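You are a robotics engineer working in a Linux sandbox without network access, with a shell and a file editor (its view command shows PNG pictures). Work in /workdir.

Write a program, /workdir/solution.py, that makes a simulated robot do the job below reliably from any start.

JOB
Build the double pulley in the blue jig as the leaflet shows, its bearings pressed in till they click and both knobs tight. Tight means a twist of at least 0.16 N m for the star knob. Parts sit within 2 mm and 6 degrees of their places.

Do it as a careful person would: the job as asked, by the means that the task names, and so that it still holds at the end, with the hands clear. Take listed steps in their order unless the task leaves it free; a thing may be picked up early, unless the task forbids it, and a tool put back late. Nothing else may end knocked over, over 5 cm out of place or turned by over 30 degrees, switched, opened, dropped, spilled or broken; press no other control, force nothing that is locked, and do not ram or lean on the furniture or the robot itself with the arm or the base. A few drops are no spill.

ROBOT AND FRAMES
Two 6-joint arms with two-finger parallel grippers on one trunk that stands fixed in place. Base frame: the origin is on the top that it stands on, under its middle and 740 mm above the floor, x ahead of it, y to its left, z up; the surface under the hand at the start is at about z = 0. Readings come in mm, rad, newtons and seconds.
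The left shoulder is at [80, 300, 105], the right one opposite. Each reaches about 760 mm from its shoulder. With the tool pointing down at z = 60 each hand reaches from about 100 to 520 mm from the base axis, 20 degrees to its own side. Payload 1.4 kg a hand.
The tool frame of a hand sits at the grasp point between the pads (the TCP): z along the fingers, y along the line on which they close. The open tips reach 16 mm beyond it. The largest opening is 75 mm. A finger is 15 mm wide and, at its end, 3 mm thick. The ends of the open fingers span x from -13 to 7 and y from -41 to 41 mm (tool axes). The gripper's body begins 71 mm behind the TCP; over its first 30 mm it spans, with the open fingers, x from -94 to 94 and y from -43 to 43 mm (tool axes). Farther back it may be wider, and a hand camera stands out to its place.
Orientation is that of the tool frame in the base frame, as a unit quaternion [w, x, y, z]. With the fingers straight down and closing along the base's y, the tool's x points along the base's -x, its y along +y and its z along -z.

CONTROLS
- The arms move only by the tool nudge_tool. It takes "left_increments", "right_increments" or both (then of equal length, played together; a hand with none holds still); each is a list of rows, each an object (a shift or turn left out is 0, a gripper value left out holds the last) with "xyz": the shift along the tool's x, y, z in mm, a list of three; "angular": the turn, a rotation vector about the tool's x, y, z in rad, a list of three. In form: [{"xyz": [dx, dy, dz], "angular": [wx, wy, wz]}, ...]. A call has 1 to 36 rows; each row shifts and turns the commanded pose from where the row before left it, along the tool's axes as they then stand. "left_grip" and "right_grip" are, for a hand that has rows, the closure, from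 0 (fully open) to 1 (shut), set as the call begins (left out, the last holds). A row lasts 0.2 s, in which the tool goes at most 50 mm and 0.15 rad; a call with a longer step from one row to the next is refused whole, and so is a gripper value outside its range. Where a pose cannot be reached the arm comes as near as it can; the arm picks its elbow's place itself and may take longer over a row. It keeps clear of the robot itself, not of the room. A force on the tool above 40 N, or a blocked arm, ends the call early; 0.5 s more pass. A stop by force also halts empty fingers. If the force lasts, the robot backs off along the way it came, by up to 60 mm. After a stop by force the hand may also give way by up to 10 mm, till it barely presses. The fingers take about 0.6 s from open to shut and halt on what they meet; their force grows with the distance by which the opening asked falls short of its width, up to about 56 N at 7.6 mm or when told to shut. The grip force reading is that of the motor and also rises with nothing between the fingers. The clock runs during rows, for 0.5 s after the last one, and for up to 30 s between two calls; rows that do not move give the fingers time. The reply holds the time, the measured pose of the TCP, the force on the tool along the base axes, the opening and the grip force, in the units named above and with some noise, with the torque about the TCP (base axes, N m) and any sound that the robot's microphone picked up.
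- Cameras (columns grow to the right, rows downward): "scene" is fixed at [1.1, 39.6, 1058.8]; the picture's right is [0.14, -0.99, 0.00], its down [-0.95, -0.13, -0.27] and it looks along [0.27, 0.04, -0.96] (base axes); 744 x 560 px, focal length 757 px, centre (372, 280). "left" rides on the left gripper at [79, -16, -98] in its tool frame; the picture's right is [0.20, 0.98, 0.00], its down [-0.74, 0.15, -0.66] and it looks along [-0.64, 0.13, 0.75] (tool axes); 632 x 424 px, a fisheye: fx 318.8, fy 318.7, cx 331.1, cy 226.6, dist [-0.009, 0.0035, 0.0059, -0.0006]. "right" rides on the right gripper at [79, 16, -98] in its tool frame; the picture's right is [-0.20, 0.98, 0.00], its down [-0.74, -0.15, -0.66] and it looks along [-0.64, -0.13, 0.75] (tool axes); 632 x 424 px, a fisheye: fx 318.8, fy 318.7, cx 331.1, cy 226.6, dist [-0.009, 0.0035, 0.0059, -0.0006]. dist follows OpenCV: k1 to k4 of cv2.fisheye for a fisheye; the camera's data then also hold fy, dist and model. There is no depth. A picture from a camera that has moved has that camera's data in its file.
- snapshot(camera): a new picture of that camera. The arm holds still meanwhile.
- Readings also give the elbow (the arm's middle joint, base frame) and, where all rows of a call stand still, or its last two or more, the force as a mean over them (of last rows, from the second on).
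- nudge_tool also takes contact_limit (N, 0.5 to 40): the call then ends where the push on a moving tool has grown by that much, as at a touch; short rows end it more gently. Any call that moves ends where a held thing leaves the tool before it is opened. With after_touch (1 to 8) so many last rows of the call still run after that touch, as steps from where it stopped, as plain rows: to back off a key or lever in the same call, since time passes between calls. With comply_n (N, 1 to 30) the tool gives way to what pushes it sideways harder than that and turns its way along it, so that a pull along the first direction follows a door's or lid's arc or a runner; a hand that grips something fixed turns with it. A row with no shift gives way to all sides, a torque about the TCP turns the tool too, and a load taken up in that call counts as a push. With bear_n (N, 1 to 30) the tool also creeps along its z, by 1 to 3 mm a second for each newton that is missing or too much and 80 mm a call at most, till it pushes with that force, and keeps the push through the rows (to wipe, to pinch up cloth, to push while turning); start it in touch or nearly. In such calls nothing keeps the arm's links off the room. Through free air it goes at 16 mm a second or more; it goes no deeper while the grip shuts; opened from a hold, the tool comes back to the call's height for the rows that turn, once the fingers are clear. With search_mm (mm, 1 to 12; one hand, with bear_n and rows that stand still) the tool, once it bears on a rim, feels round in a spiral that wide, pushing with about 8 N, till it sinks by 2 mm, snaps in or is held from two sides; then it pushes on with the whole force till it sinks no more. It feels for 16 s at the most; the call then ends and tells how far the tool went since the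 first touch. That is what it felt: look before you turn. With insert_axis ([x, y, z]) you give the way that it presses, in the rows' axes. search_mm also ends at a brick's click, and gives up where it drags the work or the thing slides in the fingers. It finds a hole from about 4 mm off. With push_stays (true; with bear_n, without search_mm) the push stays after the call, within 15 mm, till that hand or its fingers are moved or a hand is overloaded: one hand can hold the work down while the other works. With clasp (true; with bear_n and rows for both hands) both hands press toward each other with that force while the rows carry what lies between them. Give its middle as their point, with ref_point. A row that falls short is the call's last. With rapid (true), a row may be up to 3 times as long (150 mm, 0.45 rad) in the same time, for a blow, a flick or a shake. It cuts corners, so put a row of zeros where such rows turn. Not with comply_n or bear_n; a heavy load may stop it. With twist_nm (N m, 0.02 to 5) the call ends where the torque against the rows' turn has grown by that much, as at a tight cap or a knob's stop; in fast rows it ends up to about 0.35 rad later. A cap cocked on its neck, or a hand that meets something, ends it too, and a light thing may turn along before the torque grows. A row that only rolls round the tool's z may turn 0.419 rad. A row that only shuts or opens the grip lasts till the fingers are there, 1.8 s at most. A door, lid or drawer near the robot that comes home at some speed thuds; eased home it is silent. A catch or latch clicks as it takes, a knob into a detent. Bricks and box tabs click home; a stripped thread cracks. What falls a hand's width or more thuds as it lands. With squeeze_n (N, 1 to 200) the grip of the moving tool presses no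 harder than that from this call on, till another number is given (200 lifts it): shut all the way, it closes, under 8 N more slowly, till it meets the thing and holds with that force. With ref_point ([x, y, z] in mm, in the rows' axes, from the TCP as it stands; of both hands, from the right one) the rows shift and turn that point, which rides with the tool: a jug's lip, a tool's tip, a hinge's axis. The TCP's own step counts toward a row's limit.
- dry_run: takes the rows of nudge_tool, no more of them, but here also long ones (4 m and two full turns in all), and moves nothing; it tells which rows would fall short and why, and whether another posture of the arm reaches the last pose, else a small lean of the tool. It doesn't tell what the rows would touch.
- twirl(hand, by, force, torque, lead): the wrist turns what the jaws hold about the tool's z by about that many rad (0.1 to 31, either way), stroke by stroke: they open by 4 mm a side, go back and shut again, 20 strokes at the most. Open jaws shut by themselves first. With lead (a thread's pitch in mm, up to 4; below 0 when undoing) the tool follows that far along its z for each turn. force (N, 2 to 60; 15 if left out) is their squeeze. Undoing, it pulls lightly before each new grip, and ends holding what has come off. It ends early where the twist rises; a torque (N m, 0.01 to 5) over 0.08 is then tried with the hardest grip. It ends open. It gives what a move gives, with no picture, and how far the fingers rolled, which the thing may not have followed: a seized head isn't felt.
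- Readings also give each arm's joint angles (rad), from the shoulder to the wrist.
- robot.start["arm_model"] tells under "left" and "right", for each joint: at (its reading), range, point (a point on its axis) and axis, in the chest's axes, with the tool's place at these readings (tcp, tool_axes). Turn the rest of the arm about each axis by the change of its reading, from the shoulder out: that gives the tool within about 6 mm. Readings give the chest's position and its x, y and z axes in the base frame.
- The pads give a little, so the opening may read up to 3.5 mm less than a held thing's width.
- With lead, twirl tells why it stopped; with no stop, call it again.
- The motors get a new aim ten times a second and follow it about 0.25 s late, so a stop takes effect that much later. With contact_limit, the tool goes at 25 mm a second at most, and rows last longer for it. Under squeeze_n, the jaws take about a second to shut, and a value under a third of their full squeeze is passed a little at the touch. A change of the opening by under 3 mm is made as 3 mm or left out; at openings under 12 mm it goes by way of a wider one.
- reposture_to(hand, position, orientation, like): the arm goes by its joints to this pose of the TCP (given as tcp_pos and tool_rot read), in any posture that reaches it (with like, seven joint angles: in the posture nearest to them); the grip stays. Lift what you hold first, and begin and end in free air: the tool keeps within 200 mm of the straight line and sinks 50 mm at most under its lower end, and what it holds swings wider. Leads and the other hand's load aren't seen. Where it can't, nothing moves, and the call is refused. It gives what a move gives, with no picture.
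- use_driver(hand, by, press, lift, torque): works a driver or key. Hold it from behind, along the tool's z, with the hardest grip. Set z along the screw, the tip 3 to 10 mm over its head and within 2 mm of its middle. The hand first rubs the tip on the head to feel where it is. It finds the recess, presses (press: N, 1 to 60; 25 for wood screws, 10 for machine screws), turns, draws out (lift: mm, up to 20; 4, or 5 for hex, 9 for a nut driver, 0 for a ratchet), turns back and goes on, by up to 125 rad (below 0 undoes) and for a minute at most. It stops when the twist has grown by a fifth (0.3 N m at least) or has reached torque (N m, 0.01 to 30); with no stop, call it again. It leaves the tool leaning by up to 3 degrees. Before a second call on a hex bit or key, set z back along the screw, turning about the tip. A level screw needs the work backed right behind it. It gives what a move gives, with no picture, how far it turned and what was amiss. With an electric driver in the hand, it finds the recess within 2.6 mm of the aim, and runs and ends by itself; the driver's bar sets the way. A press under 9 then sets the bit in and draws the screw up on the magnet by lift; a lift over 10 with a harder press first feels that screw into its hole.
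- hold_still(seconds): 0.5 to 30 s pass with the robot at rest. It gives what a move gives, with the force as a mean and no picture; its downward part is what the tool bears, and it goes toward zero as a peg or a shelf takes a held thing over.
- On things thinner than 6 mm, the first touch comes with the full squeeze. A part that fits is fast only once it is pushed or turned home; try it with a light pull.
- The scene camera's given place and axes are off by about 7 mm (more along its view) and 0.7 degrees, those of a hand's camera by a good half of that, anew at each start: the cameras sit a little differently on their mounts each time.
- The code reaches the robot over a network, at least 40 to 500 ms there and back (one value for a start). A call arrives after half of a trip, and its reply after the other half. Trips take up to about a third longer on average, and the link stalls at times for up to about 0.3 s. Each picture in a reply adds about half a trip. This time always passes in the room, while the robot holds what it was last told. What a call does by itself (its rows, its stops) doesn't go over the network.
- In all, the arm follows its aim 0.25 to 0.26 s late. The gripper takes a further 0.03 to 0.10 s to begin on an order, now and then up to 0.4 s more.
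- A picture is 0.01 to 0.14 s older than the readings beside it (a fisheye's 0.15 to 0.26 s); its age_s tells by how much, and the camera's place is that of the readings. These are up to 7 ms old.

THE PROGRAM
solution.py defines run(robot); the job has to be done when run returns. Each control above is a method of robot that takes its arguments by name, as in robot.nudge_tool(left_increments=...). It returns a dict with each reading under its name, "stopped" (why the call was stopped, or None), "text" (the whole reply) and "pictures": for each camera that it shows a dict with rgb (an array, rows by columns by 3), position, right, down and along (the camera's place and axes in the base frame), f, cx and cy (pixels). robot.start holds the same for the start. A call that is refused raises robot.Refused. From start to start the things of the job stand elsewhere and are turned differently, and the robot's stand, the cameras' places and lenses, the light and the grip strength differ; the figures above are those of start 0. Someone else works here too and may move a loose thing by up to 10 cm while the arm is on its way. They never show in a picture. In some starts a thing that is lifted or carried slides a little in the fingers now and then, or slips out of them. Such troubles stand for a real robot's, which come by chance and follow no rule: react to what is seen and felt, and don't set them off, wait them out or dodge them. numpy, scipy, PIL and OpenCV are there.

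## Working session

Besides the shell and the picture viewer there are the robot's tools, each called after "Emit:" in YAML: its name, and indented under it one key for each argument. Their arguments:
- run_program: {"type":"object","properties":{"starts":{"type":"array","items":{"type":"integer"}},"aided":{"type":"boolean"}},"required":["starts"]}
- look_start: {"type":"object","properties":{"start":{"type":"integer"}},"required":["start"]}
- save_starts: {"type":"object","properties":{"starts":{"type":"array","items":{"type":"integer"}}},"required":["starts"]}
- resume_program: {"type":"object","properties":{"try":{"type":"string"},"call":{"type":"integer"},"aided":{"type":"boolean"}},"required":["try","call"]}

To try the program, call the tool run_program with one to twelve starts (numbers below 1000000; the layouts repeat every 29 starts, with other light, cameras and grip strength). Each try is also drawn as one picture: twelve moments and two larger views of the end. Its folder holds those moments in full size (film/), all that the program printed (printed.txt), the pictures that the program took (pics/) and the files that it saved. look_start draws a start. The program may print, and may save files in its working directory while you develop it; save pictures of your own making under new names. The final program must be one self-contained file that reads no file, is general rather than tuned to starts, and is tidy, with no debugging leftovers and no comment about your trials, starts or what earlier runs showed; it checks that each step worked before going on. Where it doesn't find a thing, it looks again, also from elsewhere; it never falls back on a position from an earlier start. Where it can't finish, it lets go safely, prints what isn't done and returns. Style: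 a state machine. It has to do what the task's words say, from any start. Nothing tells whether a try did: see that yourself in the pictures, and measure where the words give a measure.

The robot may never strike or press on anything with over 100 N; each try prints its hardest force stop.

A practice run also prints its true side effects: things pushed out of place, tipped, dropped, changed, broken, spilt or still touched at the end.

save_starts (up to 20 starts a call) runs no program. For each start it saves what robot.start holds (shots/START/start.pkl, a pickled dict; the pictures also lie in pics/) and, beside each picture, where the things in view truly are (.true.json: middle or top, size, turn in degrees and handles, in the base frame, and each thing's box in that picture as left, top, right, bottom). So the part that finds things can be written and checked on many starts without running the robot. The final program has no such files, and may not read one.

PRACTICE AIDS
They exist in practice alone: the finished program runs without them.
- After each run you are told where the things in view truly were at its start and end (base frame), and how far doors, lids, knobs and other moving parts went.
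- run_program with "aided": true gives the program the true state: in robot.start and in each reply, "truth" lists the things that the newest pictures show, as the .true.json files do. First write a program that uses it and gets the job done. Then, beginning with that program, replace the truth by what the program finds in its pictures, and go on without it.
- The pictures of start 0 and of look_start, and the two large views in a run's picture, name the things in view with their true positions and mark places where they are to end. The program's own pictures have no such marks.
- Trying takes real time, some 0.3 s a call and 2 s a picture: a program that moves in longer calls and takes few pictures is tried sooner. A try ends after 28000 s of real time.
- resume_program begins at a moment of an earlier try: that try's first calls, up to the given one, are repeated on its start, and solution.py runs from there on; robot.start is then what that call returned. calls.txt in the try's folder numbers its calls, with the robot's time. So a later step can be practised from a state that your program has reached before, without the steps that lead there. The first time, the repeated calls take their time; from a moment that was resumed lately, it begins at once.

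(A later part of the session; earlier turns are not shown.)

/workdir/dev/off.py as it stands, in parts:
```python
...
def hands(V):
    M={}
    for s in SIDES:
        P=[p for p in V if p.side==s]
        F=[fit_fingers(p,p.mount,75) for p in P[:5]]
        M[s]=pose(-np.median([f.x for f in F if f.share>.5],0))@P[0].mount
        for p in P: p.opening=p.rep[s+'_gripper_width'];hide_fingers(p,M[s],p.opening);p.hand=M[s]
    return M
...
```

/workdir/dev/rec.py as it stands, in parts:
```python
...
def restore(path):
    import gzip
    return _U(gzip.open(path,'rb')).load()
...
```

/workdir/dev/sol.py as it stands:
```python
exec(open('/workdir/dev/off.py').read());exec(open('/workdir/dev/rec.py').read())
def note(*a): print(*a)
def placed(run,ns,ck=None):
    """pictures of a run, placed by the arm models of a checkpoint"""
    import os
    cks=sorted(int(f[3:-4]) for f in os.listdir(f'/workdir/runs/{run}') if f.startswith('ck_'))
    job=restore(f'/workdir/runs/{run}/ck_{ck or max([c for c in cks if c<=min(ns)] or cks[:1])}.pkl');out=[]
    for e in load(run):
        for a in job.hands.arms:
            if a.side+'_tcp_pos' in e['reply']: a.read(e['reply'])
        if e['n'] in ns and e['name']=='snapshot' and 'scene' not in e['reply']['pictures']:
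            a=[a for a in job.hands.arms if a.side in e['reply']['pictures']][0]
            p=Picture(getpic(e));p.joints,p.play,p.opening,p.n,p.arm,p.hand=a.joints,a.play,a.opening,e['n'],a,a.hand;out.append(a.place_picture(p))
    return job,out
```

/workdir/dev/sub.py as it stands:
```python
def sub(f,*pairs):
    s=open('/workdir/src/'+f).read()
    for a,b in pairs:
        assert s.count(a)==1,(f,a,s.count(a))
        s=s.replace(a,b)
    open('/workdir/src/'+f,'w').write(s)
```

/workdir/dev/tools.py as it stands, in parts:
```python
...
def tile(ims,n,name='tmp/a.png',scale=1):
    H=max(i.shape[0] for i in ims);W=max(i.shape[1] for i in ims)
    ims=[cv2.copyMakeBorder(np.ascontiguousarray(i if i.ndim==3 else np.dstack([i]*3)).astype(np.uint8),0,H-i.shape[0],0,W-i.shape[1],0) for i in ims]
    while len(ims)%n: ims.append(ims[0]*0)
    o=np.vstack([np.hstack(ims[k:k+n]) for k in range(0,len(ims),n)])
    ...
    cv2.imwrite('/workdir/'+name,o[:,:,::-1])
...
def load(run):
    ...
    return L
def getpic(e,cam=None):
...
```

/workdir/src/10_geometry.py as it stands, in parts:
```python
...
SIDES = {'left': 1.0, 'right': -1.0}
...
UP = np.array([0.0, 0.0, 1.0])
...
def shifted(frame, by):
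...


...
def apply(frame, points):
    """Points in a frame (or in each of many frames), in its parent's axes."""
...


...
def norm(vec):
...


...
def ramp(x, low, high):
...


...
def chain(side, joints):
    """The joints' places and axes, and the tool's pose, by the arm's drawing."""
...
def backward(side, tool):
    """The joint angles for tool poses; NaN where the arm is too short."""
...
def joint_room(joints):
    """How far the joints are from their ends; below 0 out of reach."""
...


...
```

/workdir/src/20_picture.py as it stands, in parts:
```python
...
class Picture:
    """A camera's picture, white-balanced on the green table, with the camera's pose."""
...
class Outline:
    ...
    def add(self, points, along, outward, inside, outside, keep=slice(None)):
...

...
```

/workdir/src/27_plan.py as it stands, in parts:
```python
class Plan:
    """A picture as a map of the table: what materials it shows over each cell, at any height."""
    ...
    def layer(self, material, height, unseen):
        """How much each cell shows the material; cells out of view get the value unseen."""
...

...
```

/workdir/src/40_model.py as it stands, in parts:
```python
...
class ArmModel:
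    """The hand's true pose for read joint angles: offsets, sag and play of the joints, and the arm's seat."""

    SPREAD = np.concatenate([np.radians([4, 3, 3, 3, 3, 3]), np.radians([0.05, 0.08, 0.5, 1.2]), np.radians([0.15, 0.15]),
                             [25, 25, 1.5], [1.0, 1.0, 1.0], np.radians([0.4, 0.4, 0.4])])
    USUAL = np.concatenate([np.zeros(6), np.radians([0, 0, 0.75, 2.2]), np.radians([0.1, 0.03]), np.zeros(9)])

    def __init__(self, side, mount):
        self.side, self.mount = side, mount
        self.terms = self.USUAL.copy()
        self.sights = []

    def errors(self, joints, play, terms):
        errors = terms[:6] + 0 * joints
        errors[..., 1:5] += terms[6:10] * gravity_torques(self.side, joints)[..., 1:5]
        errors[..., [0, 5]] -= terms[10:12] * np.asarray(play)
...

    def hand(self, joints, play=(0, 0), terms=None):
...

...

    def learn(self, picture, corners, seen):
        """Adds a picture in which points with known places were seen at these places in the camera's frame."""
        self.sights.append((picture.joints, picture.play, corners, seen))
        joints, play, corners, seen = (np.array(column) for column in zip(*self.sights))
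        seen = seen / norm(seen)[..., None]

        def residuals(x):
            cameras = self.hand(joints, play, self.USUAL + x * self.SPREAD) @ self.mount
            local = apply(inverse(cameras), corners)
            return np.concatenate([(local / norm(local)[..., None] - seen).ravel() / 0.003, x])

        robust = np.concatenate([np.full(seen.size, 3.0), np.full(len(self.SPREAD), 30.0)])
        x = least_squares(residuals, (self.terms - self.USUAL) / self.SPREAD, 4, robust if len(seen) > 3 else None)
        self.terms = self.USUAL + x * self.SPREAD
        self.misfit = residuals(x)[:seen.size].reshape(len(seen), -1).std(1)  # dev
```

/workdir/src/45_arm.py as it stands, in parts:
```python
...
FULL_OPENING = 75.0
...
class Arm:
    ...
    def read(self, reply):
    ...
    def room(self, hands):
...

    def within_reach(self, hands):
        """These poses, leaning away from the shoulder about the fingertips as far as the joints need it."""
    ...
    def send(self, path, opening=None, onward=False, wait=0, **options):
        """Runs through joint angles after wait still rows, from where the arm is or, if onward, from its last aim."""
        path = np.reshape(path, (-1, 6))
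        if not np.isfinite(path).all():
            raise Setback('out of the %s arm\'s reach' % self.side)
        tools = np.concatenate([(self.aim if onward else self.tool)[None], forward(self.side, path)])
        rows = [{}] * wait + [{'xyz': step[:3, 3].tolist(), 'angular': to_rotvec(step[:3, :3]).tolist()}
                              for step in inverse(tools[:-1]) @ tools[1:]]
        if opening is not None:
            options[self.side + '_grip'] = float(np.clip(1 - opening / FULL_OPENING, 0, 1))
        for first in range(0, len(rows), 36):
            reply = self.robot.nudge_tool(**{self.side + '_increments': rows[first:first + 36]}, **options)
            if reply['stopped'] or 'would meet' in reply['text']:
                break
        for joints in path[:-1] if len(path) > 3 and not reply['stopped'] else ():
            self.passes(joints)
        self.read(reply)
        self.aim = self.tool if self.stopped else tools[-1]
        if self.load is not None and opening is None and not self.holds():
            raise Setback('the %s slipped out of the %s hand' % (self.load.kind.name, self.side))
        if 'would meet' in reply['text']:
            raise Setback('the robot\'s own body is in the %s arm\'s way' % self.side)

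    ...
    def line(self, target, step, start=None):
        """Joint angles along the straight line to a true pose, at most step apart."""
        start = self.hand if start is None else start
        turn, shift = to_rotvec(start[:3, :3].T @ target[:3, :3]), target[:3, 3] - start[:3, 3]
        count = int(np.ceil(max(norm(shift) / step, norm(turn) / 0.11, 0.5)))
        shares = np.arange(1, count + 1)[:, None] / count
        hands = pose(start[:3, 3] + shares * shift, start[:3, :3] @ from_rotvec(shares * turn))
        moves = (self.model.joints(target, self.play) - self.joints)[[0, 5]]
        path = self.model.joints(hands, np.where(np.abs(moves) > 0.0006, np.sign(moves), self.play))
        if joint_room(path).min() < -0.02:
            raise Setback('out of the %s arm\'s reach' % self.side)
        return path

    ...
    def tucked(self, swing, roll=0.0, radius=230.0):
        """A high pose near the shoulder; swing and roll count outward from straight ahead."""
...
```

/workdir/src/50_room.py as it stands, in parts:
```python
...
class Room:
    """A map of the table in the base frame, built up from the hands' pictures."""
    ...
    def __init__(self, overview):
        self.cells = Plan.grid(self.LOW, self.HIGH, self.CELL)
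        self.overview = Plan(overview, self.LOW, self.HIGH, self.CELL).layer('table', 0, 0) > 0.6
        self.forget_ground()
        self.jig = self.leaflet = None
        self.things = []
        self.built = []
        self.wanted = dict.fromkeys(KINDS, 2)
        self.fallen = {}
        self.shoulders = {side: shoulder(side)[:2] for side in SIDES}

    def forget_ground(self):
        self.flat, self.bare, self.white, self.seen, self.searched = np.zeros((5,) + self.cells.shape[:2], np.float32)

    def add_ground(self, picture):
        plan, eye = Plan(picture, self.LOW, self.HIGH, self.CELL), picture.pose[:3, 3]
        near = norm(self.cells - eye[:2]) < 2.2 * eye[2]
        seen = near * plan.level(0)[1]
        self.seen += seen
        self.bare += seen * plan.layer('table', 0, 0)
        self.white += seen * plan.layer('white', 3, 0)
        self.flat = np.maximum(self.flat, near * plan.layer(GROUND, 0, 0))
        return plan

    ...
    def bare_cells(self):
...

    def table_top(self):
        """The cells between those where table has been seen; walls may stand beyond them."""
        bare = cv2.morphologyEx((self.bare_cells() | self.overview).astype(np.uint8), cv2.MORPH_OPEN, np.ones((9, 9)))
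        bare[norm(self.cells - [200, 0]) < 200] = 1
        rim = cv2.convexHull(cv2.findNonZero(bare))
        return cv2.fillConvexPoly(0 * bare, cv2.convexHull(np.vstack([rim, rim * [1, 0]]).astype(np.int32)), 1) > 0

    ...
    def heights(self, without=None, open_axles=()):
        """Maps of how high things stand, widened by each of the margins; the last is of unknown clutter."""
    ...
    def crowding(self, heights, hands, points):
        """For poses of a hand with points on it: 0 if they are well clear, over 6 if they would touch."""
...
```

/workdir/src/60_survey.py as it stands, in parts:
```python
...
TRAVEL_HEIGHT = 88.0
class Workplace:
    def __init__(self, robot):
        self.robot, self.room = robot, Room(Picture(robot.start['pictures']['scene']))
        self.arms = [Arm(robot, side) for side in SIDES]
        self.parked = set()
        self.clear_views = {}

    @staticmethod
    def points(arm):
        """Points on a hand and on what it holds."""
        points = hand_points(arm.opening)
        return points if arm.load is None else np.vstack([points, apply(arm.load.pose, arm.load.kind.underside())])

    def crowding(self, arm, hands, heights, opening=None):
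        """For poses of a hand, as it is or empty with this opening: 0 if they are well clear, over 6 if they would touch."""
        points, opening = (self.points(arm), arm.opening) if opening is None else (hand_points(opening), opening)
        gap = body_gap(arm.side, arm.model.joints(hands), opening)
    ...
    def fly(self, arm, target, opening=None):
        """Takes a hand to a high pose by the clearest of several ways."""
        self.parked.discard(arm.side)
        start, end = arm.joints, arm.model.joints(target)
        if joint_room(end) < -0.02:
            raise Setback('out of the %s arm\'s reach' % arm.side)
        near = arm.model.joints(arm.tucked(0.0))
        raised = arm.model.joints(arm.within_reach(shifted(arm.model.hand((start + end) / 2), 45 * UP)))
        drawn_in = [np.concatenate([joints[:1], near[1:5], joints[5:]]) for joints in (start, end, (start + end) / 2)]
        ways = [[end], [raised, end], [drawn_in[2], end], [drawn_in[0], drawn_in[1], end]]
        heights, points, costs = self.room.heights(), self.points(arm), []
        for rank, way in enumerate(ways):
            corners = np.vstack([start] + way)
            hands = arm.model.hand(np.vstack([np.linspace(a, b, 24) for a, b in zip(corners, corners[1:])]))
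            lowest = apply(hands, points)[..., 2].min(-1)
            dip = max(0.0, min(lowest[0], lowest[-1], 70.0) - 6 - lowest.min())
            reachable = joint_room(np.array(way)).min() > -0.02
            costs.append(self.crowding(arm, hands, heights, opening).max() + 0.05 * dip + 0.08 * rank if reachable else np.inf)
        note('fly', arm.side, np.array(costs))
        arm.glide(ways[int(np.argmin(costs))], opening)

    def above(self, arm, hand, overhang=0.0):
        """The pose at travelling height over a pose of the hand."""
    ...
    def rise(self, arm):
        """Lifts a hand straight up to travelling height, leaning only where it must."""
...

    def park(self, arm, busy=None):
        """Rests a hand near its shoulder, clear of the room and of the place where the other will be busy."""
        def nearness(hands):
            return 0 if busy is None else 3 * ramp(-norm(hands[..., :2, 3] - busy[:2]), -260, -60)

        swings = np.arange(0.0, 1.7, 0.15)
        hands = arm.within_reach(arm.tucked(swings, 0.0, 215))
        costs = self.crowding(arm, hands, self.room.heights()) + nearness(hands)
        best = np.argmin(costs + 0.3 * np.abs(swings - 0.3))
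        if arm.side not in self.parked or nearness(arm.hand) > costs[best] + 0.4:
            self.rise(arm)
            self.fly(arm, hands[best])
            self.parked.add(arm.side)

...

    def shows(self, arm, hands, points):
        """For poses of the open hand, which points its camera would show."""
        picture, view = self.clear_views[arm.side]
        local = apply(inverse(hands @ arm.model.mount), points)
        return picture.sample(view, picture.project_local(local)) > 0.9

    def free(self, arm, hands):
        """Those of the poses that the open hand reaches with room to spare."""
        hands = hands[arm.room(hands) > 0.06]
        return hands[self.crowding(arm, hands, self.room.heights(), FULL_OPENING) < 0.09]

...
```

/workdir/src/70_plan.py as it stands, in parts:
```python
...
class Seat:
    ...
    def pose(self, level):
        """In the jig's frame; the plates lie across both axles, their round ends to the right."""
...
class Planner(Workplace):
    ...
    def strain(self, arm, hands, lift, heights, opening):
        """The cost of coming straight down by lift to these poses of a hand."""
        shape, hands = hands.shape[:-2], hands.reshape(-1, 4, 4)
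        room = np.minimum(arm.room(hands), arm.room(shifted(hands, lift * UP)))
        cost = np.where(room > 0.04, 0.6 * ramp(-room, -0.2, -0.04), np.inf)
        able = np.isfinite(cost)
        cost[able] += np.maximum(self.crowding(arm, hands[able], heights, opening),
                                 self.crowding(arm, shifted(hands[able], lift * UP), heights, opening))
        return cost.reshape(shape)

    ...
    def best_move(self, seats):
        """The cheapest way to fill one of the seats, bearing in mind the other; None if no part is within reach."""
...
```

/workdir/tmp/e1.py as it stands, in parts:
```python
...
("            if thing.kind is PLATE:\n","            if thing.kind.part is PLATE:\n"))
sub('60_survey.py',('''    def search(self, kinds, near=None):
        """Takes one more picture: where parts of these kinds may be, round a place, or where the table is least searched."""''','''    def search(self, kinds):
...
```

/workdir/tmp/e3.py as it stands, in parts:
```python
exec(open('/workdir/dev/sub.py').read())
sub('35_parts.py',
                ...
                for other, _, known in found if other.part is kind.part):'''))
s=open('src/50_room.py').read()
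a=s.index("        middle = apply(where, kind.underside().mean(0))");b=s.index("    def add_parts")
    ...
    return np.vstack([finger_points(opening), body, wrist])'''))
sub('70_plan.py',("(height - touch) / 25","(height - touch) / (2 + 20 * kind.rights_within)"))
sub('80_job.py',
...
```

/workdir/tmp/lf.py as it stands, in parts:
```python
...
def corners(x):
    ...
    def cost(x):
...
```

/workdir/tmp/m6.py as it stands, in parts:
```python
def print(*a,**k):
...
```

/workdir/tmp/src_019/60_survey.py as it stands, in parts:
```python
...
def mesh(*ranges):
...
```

```bash
cd /workdir; for r in 103 114; do n=$(grep -m1 "SETBACK the robot" runs/027_start$r/notes.txt | sed -E 's/^\[([0-9]+).*/\1/'); grep -B8 -A6 -m1 "SETBACK the robot" runs/027_start$r/notes.txt | cut -c1-260; python3 - <<E
exec(open('/workdir/dev/sol.py').read())
for e in load('027_start$r'):
    if $n-3<=e['n']<=$n+1 and 'left_tcp_pos' in e['reply']:
        o=[]
        for s in SIDES:
            w,x,y,z=e['reply'][s+'_tool_rot'];T=pose(e['reply'][s+'_tcp_pos'],Rotation.from_quat([x,y,z,w]).as_matrix());o+=[np.round(T[:3,3]),backward(s,T)]
        print(e['n'],[(k[:5],len(v)) for k,v in e['kw'].items() if 'incr' in k],*o)
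E
done
```

```text
[312 489s 665] >> choose
[312 489s 665] CHECKPOINT choose
[312 489s 665] DO ball bearing on the left left 1.23 False [ 170.17 -214.51] 0.0 pitch 0.3
[312 489s 665] >> approach
[312 489s 666] fly left [ 0.18  0.26  0.34 19.64]
[314 494s 670] look_at ball bearing 1.0 [-2.    3.61  0.35]
[314 494s 670] >> grip
[315 496s 671]   robot: nudge_tool left hand out of reach, approached as far as the arm can: row 1 (row 1: the arm would meet the other arm; short by 5.0 mm and 0.017 rad)
[315 496s 671] SETBACK the robot's own body is in the left arm's way 
[315 496s 671] >> recover
[315 496s 671] SETBACK out of the left arm's reach 
[315 496s 671] >> recover
[315 496s 671] SETBACK out of the left arm's reach 
[315 496s 671] >> recover
[315 496s 671] SETBACK out of the left arm's reach 
312 [('left_', 4)] [328.  85. 100.] [-0.57  0.37 -0.09 -0.29 -0.01  0.91] [ 250. -329.  158.] [-0.16 -0.16  0.26 -0.14 -0.   -0.03]
313 [('left_', 17)] [ 154. -203.  104.] [-1.38  0.83 -0.84 -0.39  0.03  0.12] [ 250. -329.  158.] [-0.16 -0.16  0.27 -0.14 -0.   -0.03]
315 [('left_', 5)] [ 154. -203.   96.] [-1.38  0.86 -0.85 -0.38  0.03  0.12] [ 250. -330.  158.] [-0.16 -0.16  0.27 -0.14 -0.   -0.03]
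316 [('left_', 3)] [ 156. -203.  106.] [-1.38  0.88 -0.94 -0.32  0.03  0.12] [ 250. -330.  158.] [-0.16 -0.16  0.27 -0.14 -0.   -0.02]
[104 160s 204] CHECKPOINT choose
[104 160s 205] DO side plate right 1.45 False [288.08 221.52] 0.0 pitch 0.5
[104 160s 205] >> approach
[104 160s 205] fly right [0.   0.08 0.16 0.24]
[105 166s 208] glide off [ 14.96 -27.29  -3.35]
[107 167s 211] look_at side plate 0.96 [-7.69  6.94  3.84]
[107 167s 211] >> grip
[108 169s 212]   robot: nudge_tool right hand out of reach, approached as far as the arm can: row 4 (row 4: the arm would meet the other arm; short by 9.0 mm and 0.0 rad)
[108 169s 212] SETBACK the robot's own body is in the right arm's way 
[108 169s 212] >> recover
[111 173s 217] glide off [ -3.47 -12.75 -12.91]
[112 174s 218] >> choose
[112 174s 218] CHECKPOINT choose
[112 174s 218] DO side plate right 1.35 False [360.06 169.55] 0.0 pitch 0.5
[112 174s 218] >> approach
105 [('right', 16)] [255. 316. 167.] [-0.03 -0.02  0.14 -0.01  0.12  0.  ] [298. 194. 109.] [ 1.15  0.88 -0.9  -0.49 -0.14 -0.22]
106 [('right', 3)] [246. 324. 171.] [-0.02 -0.02  0.14  0.03  0.16 -0.01] [287. 206. 107.] [ 1.16  0.88 -0.89 -0.53 -0.1  -0.21]
108 [('right', 5)] [249. 332. 171.] [-0.02 -0.02  0.14  0.02  0.21 -0.04] [265. 231.  82.] [ 1.2   0.94 -0.9  -0.59 -0.05 -0.17]
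109 [('right', 5)] [247. 327. 172.] [-0.02 -0.02  0.14  0.03  0.18 -0.04] [264. 221.  88.] [ 1.2   0.98 -1.   -0.48 -0.04 -0.15]
```

```bash
cd /workdir && python3 - <<'E'
exec(open('/workdir/dev/sol.py').read())
ims=[]
for r,c in (('027_start103',312),('027_start114',104),('027_start147',None)):
    import os
    c=c or min(int(f[3:-4]) for f in os.listdir(f'runs/{r}') if f.startswith('ck_'))
    job=restore(f'runs/{r}/ck_{c}.pkl');H=job.room.heights()
    m=np.dstack([np.clip(H[2]*2,0,255),job.room.bare_cells()*90+np.clip(H[2],0,160),H[6]*3])[::-1,::-1]
    ims+=[np.vstack([cv2.resize(getpic(load(r)[0],'scene')['rgb'],(500,376)),cv2.resize(m.astype(np.uint8),(500,325))])]
    for a in job.hands.arms:
        print(job.hands.crowding(a,a.within_reach(a.tucked(np.arange(0,1.7,.15),0,215)),H))
tile(ims,3)
E
```

```text
[0. 0. 0. 0. 0. 0. 0. 0. 0. 0. 0. 0.]
[ 0.   0.   7.4 19.4 19.4 19.4 19.4 19.4 19.4 19.4 19.4 19.4]
[ 0.  11.4 19.4 19.4 19.4 19.4 19.4 19.4 19.4 19.4 19.4 19.4]
[0. 0. 0. 0. 0. 0. 0. 0. 0. 0. 0. 0.]
[0. 0. 0. 0. 0. 0. 0. 0. 0. 0. 0. 0.]
[ 0.   0.   0.   0.4 11.4 19.4 19.4 19.4 19.4 19.4 19.4 19.4]
```

View /workdir/tmp/a.png

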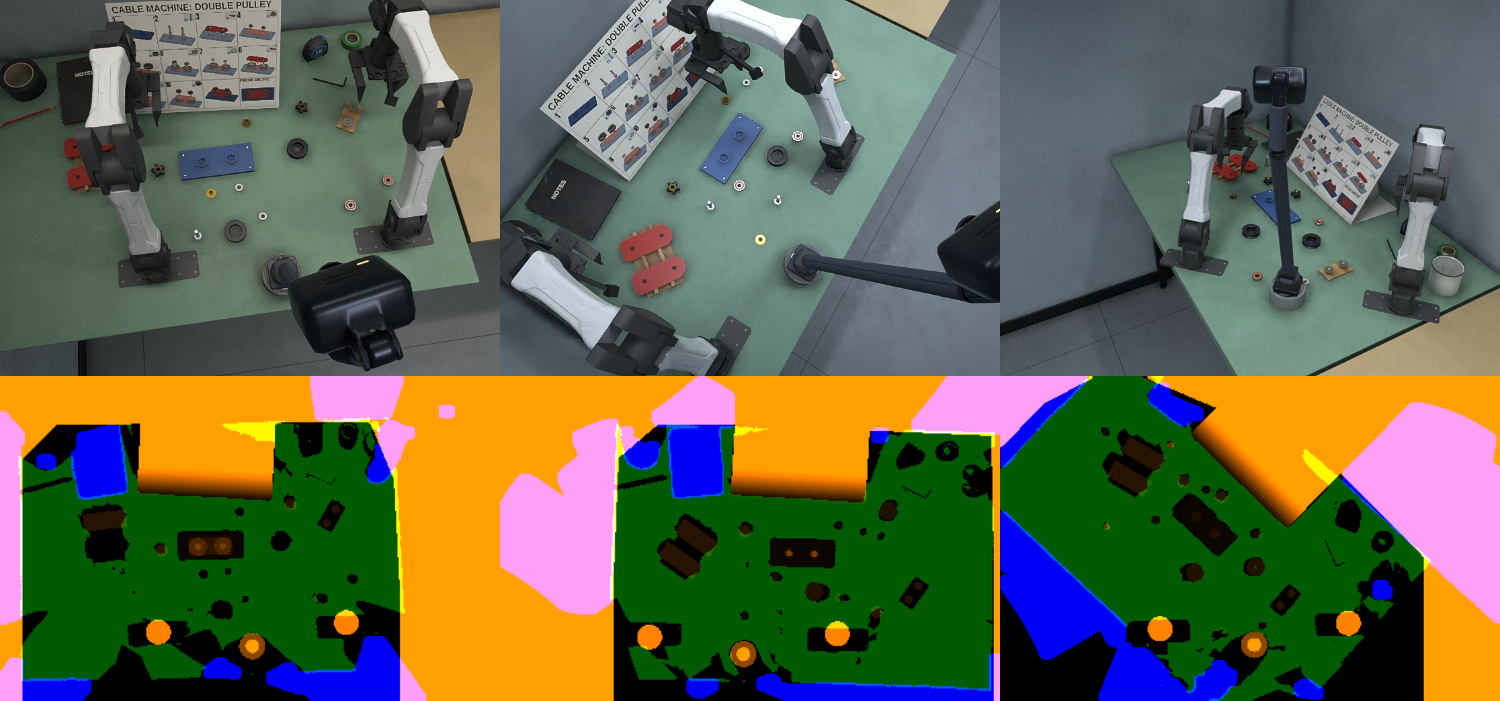

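```bash
cd /workdir && cat > tmp/e4.py <<'E'
exec(open('/workdir/dev/sub.py').read())
sub('40_model.py',
('''    def __init__(self, side, mount):
''','''    LINK_BALLS = ((1, 0.35, 42), (1, 0.68, 42), (1, 1.0, 48), (2, 0.33, 48), (2, 0.66, 40), (2, 1.0, 42), (3, 1.0, 42))
    HAND_BALLS = np.array([(0, 0, -130, 42), (-44, 0, -78, 55), (84, 0, -112, 34), (30, 0, -95, 36), (-10, 0, -20, 40)])
    RADII = np.array([ball[-1] for ball in (*LINK_BALLS, *HAND_BALLS)])

    def __init__(self, side, mount):
'''),
('''np.zeros(9)])

''','''np.zeros(9)])
'''),
('''    def learn(self''','''    def balls(self, joints):
        """The middles of balls that cover the arm and its hand."""
        places, _, tool = chain(self.side, joints + self.errors(joints, (0, 0), self.terms))
        links = np.stack([(1 - share) * places[..., k, :] + share * places[..., k + 1, :] for k, share, _ in self.LINK_BALLS], -2)
        return np.concatenate([links, apply(tool, self.HAND_BALLS[:, :3])], -2) + self.terms[12:15]

    def nearness(self, joints, other):
        """For joint angles: 0 if the arm keeps well clear of the other arm's balls, over 6 if it would touch them."""
        gaps = norm(self.balls(joints)[..., None, :] - other) - self.RADII[:, None] - self.RADII
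        gap = np.nan_to_num(gaps.min((-1, -2)))
        return 6 * ramp(-gap, -20, 5) + 1.5 * ramp(-gap, -80, -20)

    def learn(self'''))
sub('45_arm.py',
("        self.aim = self.tool if self.stopped else tools[-1]\n","        self.aim = self.tool if self.stopped or 'would meet' in reply['text'] else tools[-1]\n"),
("        if joint_room(path).min() < -0.02:\n","        if joint_room(path).min() < min(-0.02, joint_room(self.joints) - 0.05):\n"))
sub('50_room.py',
("        self.overview = Plan(overview, self.LOW, self.HIGH, self.CELL).layer('table', 0, 0) > 0.6\n","        self.overview = Plan(overview, self.LOW, self.HIGH, self.CELL).layer('table wood', 0, 0) > 0.6\n"),
("self.flat, self.bare, self.white, self.seen, self.searched = np.zeros((5,)","self.flat, self.bare, self.wood, self.white, self.seen, self.searched = np.zeros((6,)"),
("        self.white += seen","        self.wood += seen * plan.layer('wood', 0, 0)\n        self.white += seen"),
('''        """The cells between those where table has been seen; walls may stand beyond them."""
        bare = cv2.morphologyEx((self.bare_cells() | self.overview).astype(np.uint8), cv2.MORPH_OPEN, np.ones((9, 9)))
''','''        """The cells between those where the table or a wooden bench has been seen; walls may stand beyond them."""
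        tops = self.overview | ((self.bare + self.wood > 0.6 * self.seen) & (self.seen > 0.5))
        bare = cv2.morphologyEx(tops.astype(np.uint8), cv2.MORPH_OPEN, np.ones((9, 9)))
'''))
s=open('src/60_survey.py').read()
a=s.index("    def park(self");b=s.index("    def shows(")
s=s[:a]+'''    def rests(self, arm, heights):
        """Poses in which a hand can wait, and what each costs."""
        swing, roll, radius = mesh(np.arange(0.0, 1.7, 0.15), (0.0, 0.7), (190, 215, 330, 420))
        hands = arm.within_reach(arm.tucked(swing, roll, radius))
        return hands, self.crowding(arm, hands, heights) + 0.3 * np.abs(swing - 0.3) + 0.1 * roll + np.abs(radius - 215) / 700

    def park(self, arm, busy=None):
        """Rests a hand clear of the room, and of the joint angles at which the other arm will be busy."""
        other = self.other(arm)

        def nearness(joints):
            return other.model.nearness(other.joints if busy is None else busy, arm.model.balls(joints)).max()

        if arm.side in self.parked and nearness(arm.joints) == 0:
            return
        hands, costs = self.rests(arm, self.room.heights())
        costs += [2 * nearness(joints) for joints in arm.model.joints(hands)]
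        if arm.side not in self.parked or 2 * nearness(arm.joints) > costs.min():
            self.rise(arm)
            self.fly(arm, hands[costs.argmin()])
            self.parked.add(arm.side)

    def go_over(self, arm, target, opening=None):
        """Gets the other hand out of the way and takes this one up and over to a high pose."""
        self.rise(arm)
        ends = arm.model.joints(shifted(target, -np.linspace(0, TRAVEL_HEIGHT, 3)[:, None] * UP))
        busy = np.vstack([np.linspace(arm.joints, ends[0], 6), ends, arm.joints])
        self.park(self.other(arm), busy[np.isfinite(busy).all(1)])
        self.fly(arm, target, opening)

'''+s[b:]
open('src/60_survey.py','w').write(s)
sub('60_survey.py',
('''    @staticmethod
    def points(arm):''','''    def other(self, arm):
        return self.arms[1 - self.arms.index(arm)]

    @staticmethod
    def points(arm):'''),
('''            hands = arm.model.hand(np.vstack([np.linspace(a, b, 24) for a, b in zip(corners, corners[1:])]))
''','''            joints = np.vstack([np.linspace(a, b, 24) for a, b in zip(corners, corners[1:])])
            hands = arm.model.hand(joints)
'''),
('''            costs.append(self.crowding(arm, hands, heights, opening).max() + 0.05 * dip + 0.08 * rank if reachable else np.inf)
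''','''            crowding = self.crowding(arm, hands, heights, opening) + arm.model.nearness(joints, other.model.balls(other.joints))
            costs.append(crowding.max() + 0.05 * dip + 0.08 * rank if reachable else np.inf)
'''),
("heights, points, costs = self.room.heights(), self.points(arm), []","heights, points, other, costs = self.room.heights(), self.points(arm), self.other(arm), []"),
('''    def shows(self''','''    def hindrance(self, arm, hands, heights):
        """For poses of a hand: how near the other arm is at the least, wherever it waits."""
        other, joints = self.other(arm), arm.model.joints(hands)
        rests, costs = self.rests(other, heights)
        rests = rests[costs < costs.min() + 1]
        farthest = {(rests[:, :2, 3] @ (ahead, aside * SIDES[other.side])).argmax() for ahead, aside in ((1, 0.1), (0, 1), (-1, 0.1))}
        return np.min([arm.model.nearness(joints, other.model.balls(other.model.joints(rests[k]))) for k in farthest], 0)

    def shows(self'''),
("        return hands[self.crowding(arm, hands, self.room.heights(), FULL_OPENING) < 0.09]","        return hands[self.crowding(arm, hands, heights, FULL_OPENING) + self.hindrance(arm, hands, heights) < 0.09]"),
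("        hands = hands[arm.room(hands) > 0.06]\n","        hands, heights = hands[arm.room(hands) > 0.06], self.room.heights()\n"))
sub('70_plan.py',('''        cost[able] += np.maximum(self.crowding(arm, hands[able], heights, opening),
                                 self.crowding(arm, shifted(hands[able], lift * UP), heights, opening))
''','''        ends = np.array([hands[able], shifted(hands[able], lift * UP)])
        cost[able] += (self.crowding(arm, ends, heights, opening) + self.hindrance(arm, ends, heights)).max(0)
'''))
E
python3 tmp/e4.py; cat > tmp/t13.py <<'E'
exec(open('/workdir/dev/sol.py').read())
import os,time
def ck(r,c=None):
    job=restore(f"runs/{r}/ck_{c or min(int(f[3:-4]) for f in os.listdir(f'runs/{r}') if f.startswith('ck_'))}.pkl")
    if not hasattr(job.room,'wood'): job.room.wood=job.room.bare*0;job.room.overview=Room(Picture(getpic(load(r)[0],'scene'))).overview
    return job
if __name__=='__main__':
  for r in sorted(os.listdir('runs')):
    if not r.startswith('027'): continue
    job=ck(r);A,B=job.hands.arms;o=[]
    for e in load(r):
        if 'left_tcp_pos' in e['reply']:
            A.read(e['reply']);B.read(e['reply'])
            g=(norm(A.model.balls(A.joints)[:,None]-B.model.balls(B.joints))-A.model.RADII[:,None]-A.model.RADII).min();o.append((round(g),e['n']))
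        if 'would meet' in e['reply']['text'] and '103' in r: print([l for l in e['reply']['text'].split('\n') if 'would meet' in l][0][120:])
    top=job.room.cells[job.room.table_top()]
    print(r,sorted(o)[:5],top[top[:,0]==300][:,1].min(),top[top[:,0]==300][:,1].max(),top[:,0].max())
  for r,c in (('027_start103',312),('027_start114',104)):
    job=ck(r,c);t0=time.time();m=job.hands.best_move(job.steps[0]);h=job.hands;print(m.arm.side,m.cost,m.relay,m.thing.pose[:2,3],time.time()-t0)
    o=h.other(m.arm);T=h.above(m.arm,m.thing.pose@m.grip);busy=m.arm.model.joints(shifted(T,-np.linspace(0,88,3)[:,None]*UP))
    H,C=h.rests(o,h.room.heights());N=np.array([m.arm.model.nearness(busy,o.model.balls(j)).max() for j in o.model.joints(H)]);i=(C+2*N).argmin();print(H[i,:3,3],C[i],N[i])
E
python3 tmp/t13.py
```

```text
027_start102 [(113, 37), (128, 35), (140, 359), (140, 360), (140, 363)] -488.0 776.0 756.0
m and 0.017 rad)
027_start103 [(23, 313), (24, 315), (24, 316), (121, 34), (133, 233)] -792.0 736.0 740.0
027_start108 [(122, 35), (148, 523), (148, 536), (150, 524), (150, 526)] -540.0 684.0 728.0
027_start112 [(71, 221), (75, 233), (83, 223), (86, 225), (86, 226)] -656.0 572.0 716.0
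027_start114 [(12, 110), (12, 112), (13, 109), (13, 111), (14, 108)] -792.0 440.0 732.0
027_start147 [(111, 42), (122, 490), (123, 488), (123, 491), (124, 486)] -568.0 796.0 876.0
027_start156 [(103, 37), (124, 343), (125, 332), (125, 334), (125, 336)] -800.0 740.0 748.0
027_start88 [(112, 35), (143, 16), (155, 18), (157, 496), (158, 483)] -772.0 628.0 752.0
027_start90 [(136, 16), (139, 18), (139, 19), (149, 594), (149, 605)] -696.0 524.0 740.0
027_start95 [(6, 315), (7, 304), (21, 306), (22, 308), (25, 309)] -672.0 580.0 676.0
left 1.2262961030362016 False [ 170.17 -214.51] 0.5299475193023682
[  33.89 -628.97  160.  ] 0.7392857142857142 0.1533943415570306
right 1.536453522194735 False [360.06 169.55] 0.8484172821044922
[475.58 300.   159.38] 0.3828571428571429 0.6727544849869651
```

```bash
cd /workdir && ls && cat tmp/m6.py && cat build.py && cat final.py && wc -l src/*
```

```text
build.py
dev
final.py
pics
runs
shots
solution.py
src
start0
tmp
def print(*a,**k):
    import builtins
    builtins.print(*([" ".join(map(str,a))[:90]] if not k else a),**k)
def run(robot):
    global REC
    watchdog(5400);robot=REC=Recorder(robot,int(RESUME[1]) if RESUME else 0)
    try:
        job=restore(f'/workdir/runs/{RESUME[0]}/ck_{RESUME[1]}.pkl') if RESUME else Job(robot)
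        job.MOST_SETBACKS=job.setbacks+10
        job.run(job.choose if RESUME else None)
    except BaseException: print(_tb.format_exc()[-300:],flush=True)
    robot.save()
import glob,sys,re
src=''.join(open(f).read() for f in sorted(glob.glob('/workdir/src/*.py')))
main=open(sys.argv[1]).read()
out=src+open('/workdir/dev/rec.py').read()+'\n'+(f'RESUME={sys.argv[2:]!r}\n')+main
open('/workdir/solution.py','w').write(out);compile(out,'solution.py','exec')
"""Builds the tidy solution.py from src/, without the development calls."""
import ast,glob,sys
text='\n\n\n'.join(open(f).read().strip('\n') for f in sorted(glob.glob('/workdir/src/*.py')))+'\n'
DEV={'note','tag','checkpoint','align_note'}
def dev(n): return isinstance(n,ast.Expr) and isinstance(n.value,ast.Call) and getattr(n.value.func,'id','') in DEV
drop=set()
for n in ast.walk(ast.parse(text)):
    if dev(n) or (isinstance(n,ast.If) and not n.orelse and all(map(dev,n.body))): drop|=set(range(n.lineno,n.end_lineno+1))
lines=[l for i,l in enumerate(text.split('\n'),1) if i not in drop and not l.endswith('# dev')]
out='\n'.join(lines)
tree=ast.parse(out);open('/workdir/solution.py','w').write(out)
import builtins,collections
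names=collections.Counter(n.id for n in ast.walk(tree) if isinstance(n,ast.Name) and isinstance(n.ctx,ast.Load))
attrs=collections.Counter(n.attr for n in ast.walk(tree) if isinstance(n,ast.Attribute) and isinstance(n.ctx,ast.Load))
stored={n.id for n in ast.walk(tree) if isinstance(n,ast.Name) and isinstance(n.ctx,ast.Store)}|{n.name for n in ast.walk(tree) if isinstance(n,(ast.FunctionDef,ast.ClassDef))}
args={n.arg for n in ast.walk(tree) if isinstance(n,ast.arg)}|{(n.asname or n.name) for n in ast.walk(tree) if isinstance(n,ast.alias)}|{n.name for n in ast.walk(tree) if isinstance(n,ast.ExceptHandler)}
print('lines',len(lines),'longest',max(map(len,lines)),'undefined',[n for n in names if n not in stored|args and not hasattr(builtins,n)])
print('unused',[n for n in stored|{n.attr for n in ast.walk(tree) if isinstance(n,ast.Attribute)} if not names[n] and not attrs[n] and not n.startswith(('_','is_'))])
for f in ast.walk(tree):
    if isinstance(f,ast.FunctionDef):
        loads={n.id for n in ast.walk(f) if isinstance(n,ast.Name) and isinstance(n.ctx,ast.Load)}
        un={n.id for n in ast.walk(f) if isinstance(n,ast.Name) and isinstance(n.ctx,ast.Store)}-loads-{'_'}
        if un: print('unused local',f.name,un)
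     7 src/00_head.py
   192 src/10_geometry.py
   273 src/20_picture.py
    41 src/25_fingers.py
    60 src/27_plan.py
    58 src/30_jig.py
   392 src/35_parts.py
    64 src/40_model.py
   194 src/45_arm.py
   240 src/50_room.py
   229 src/60_survey.py
   169 src/70_plan.py
   203 src/75_hands.py
   115 src/77_knob.py
   244 src/80_job.py
     4 src/90_run.py
  2485 total
```

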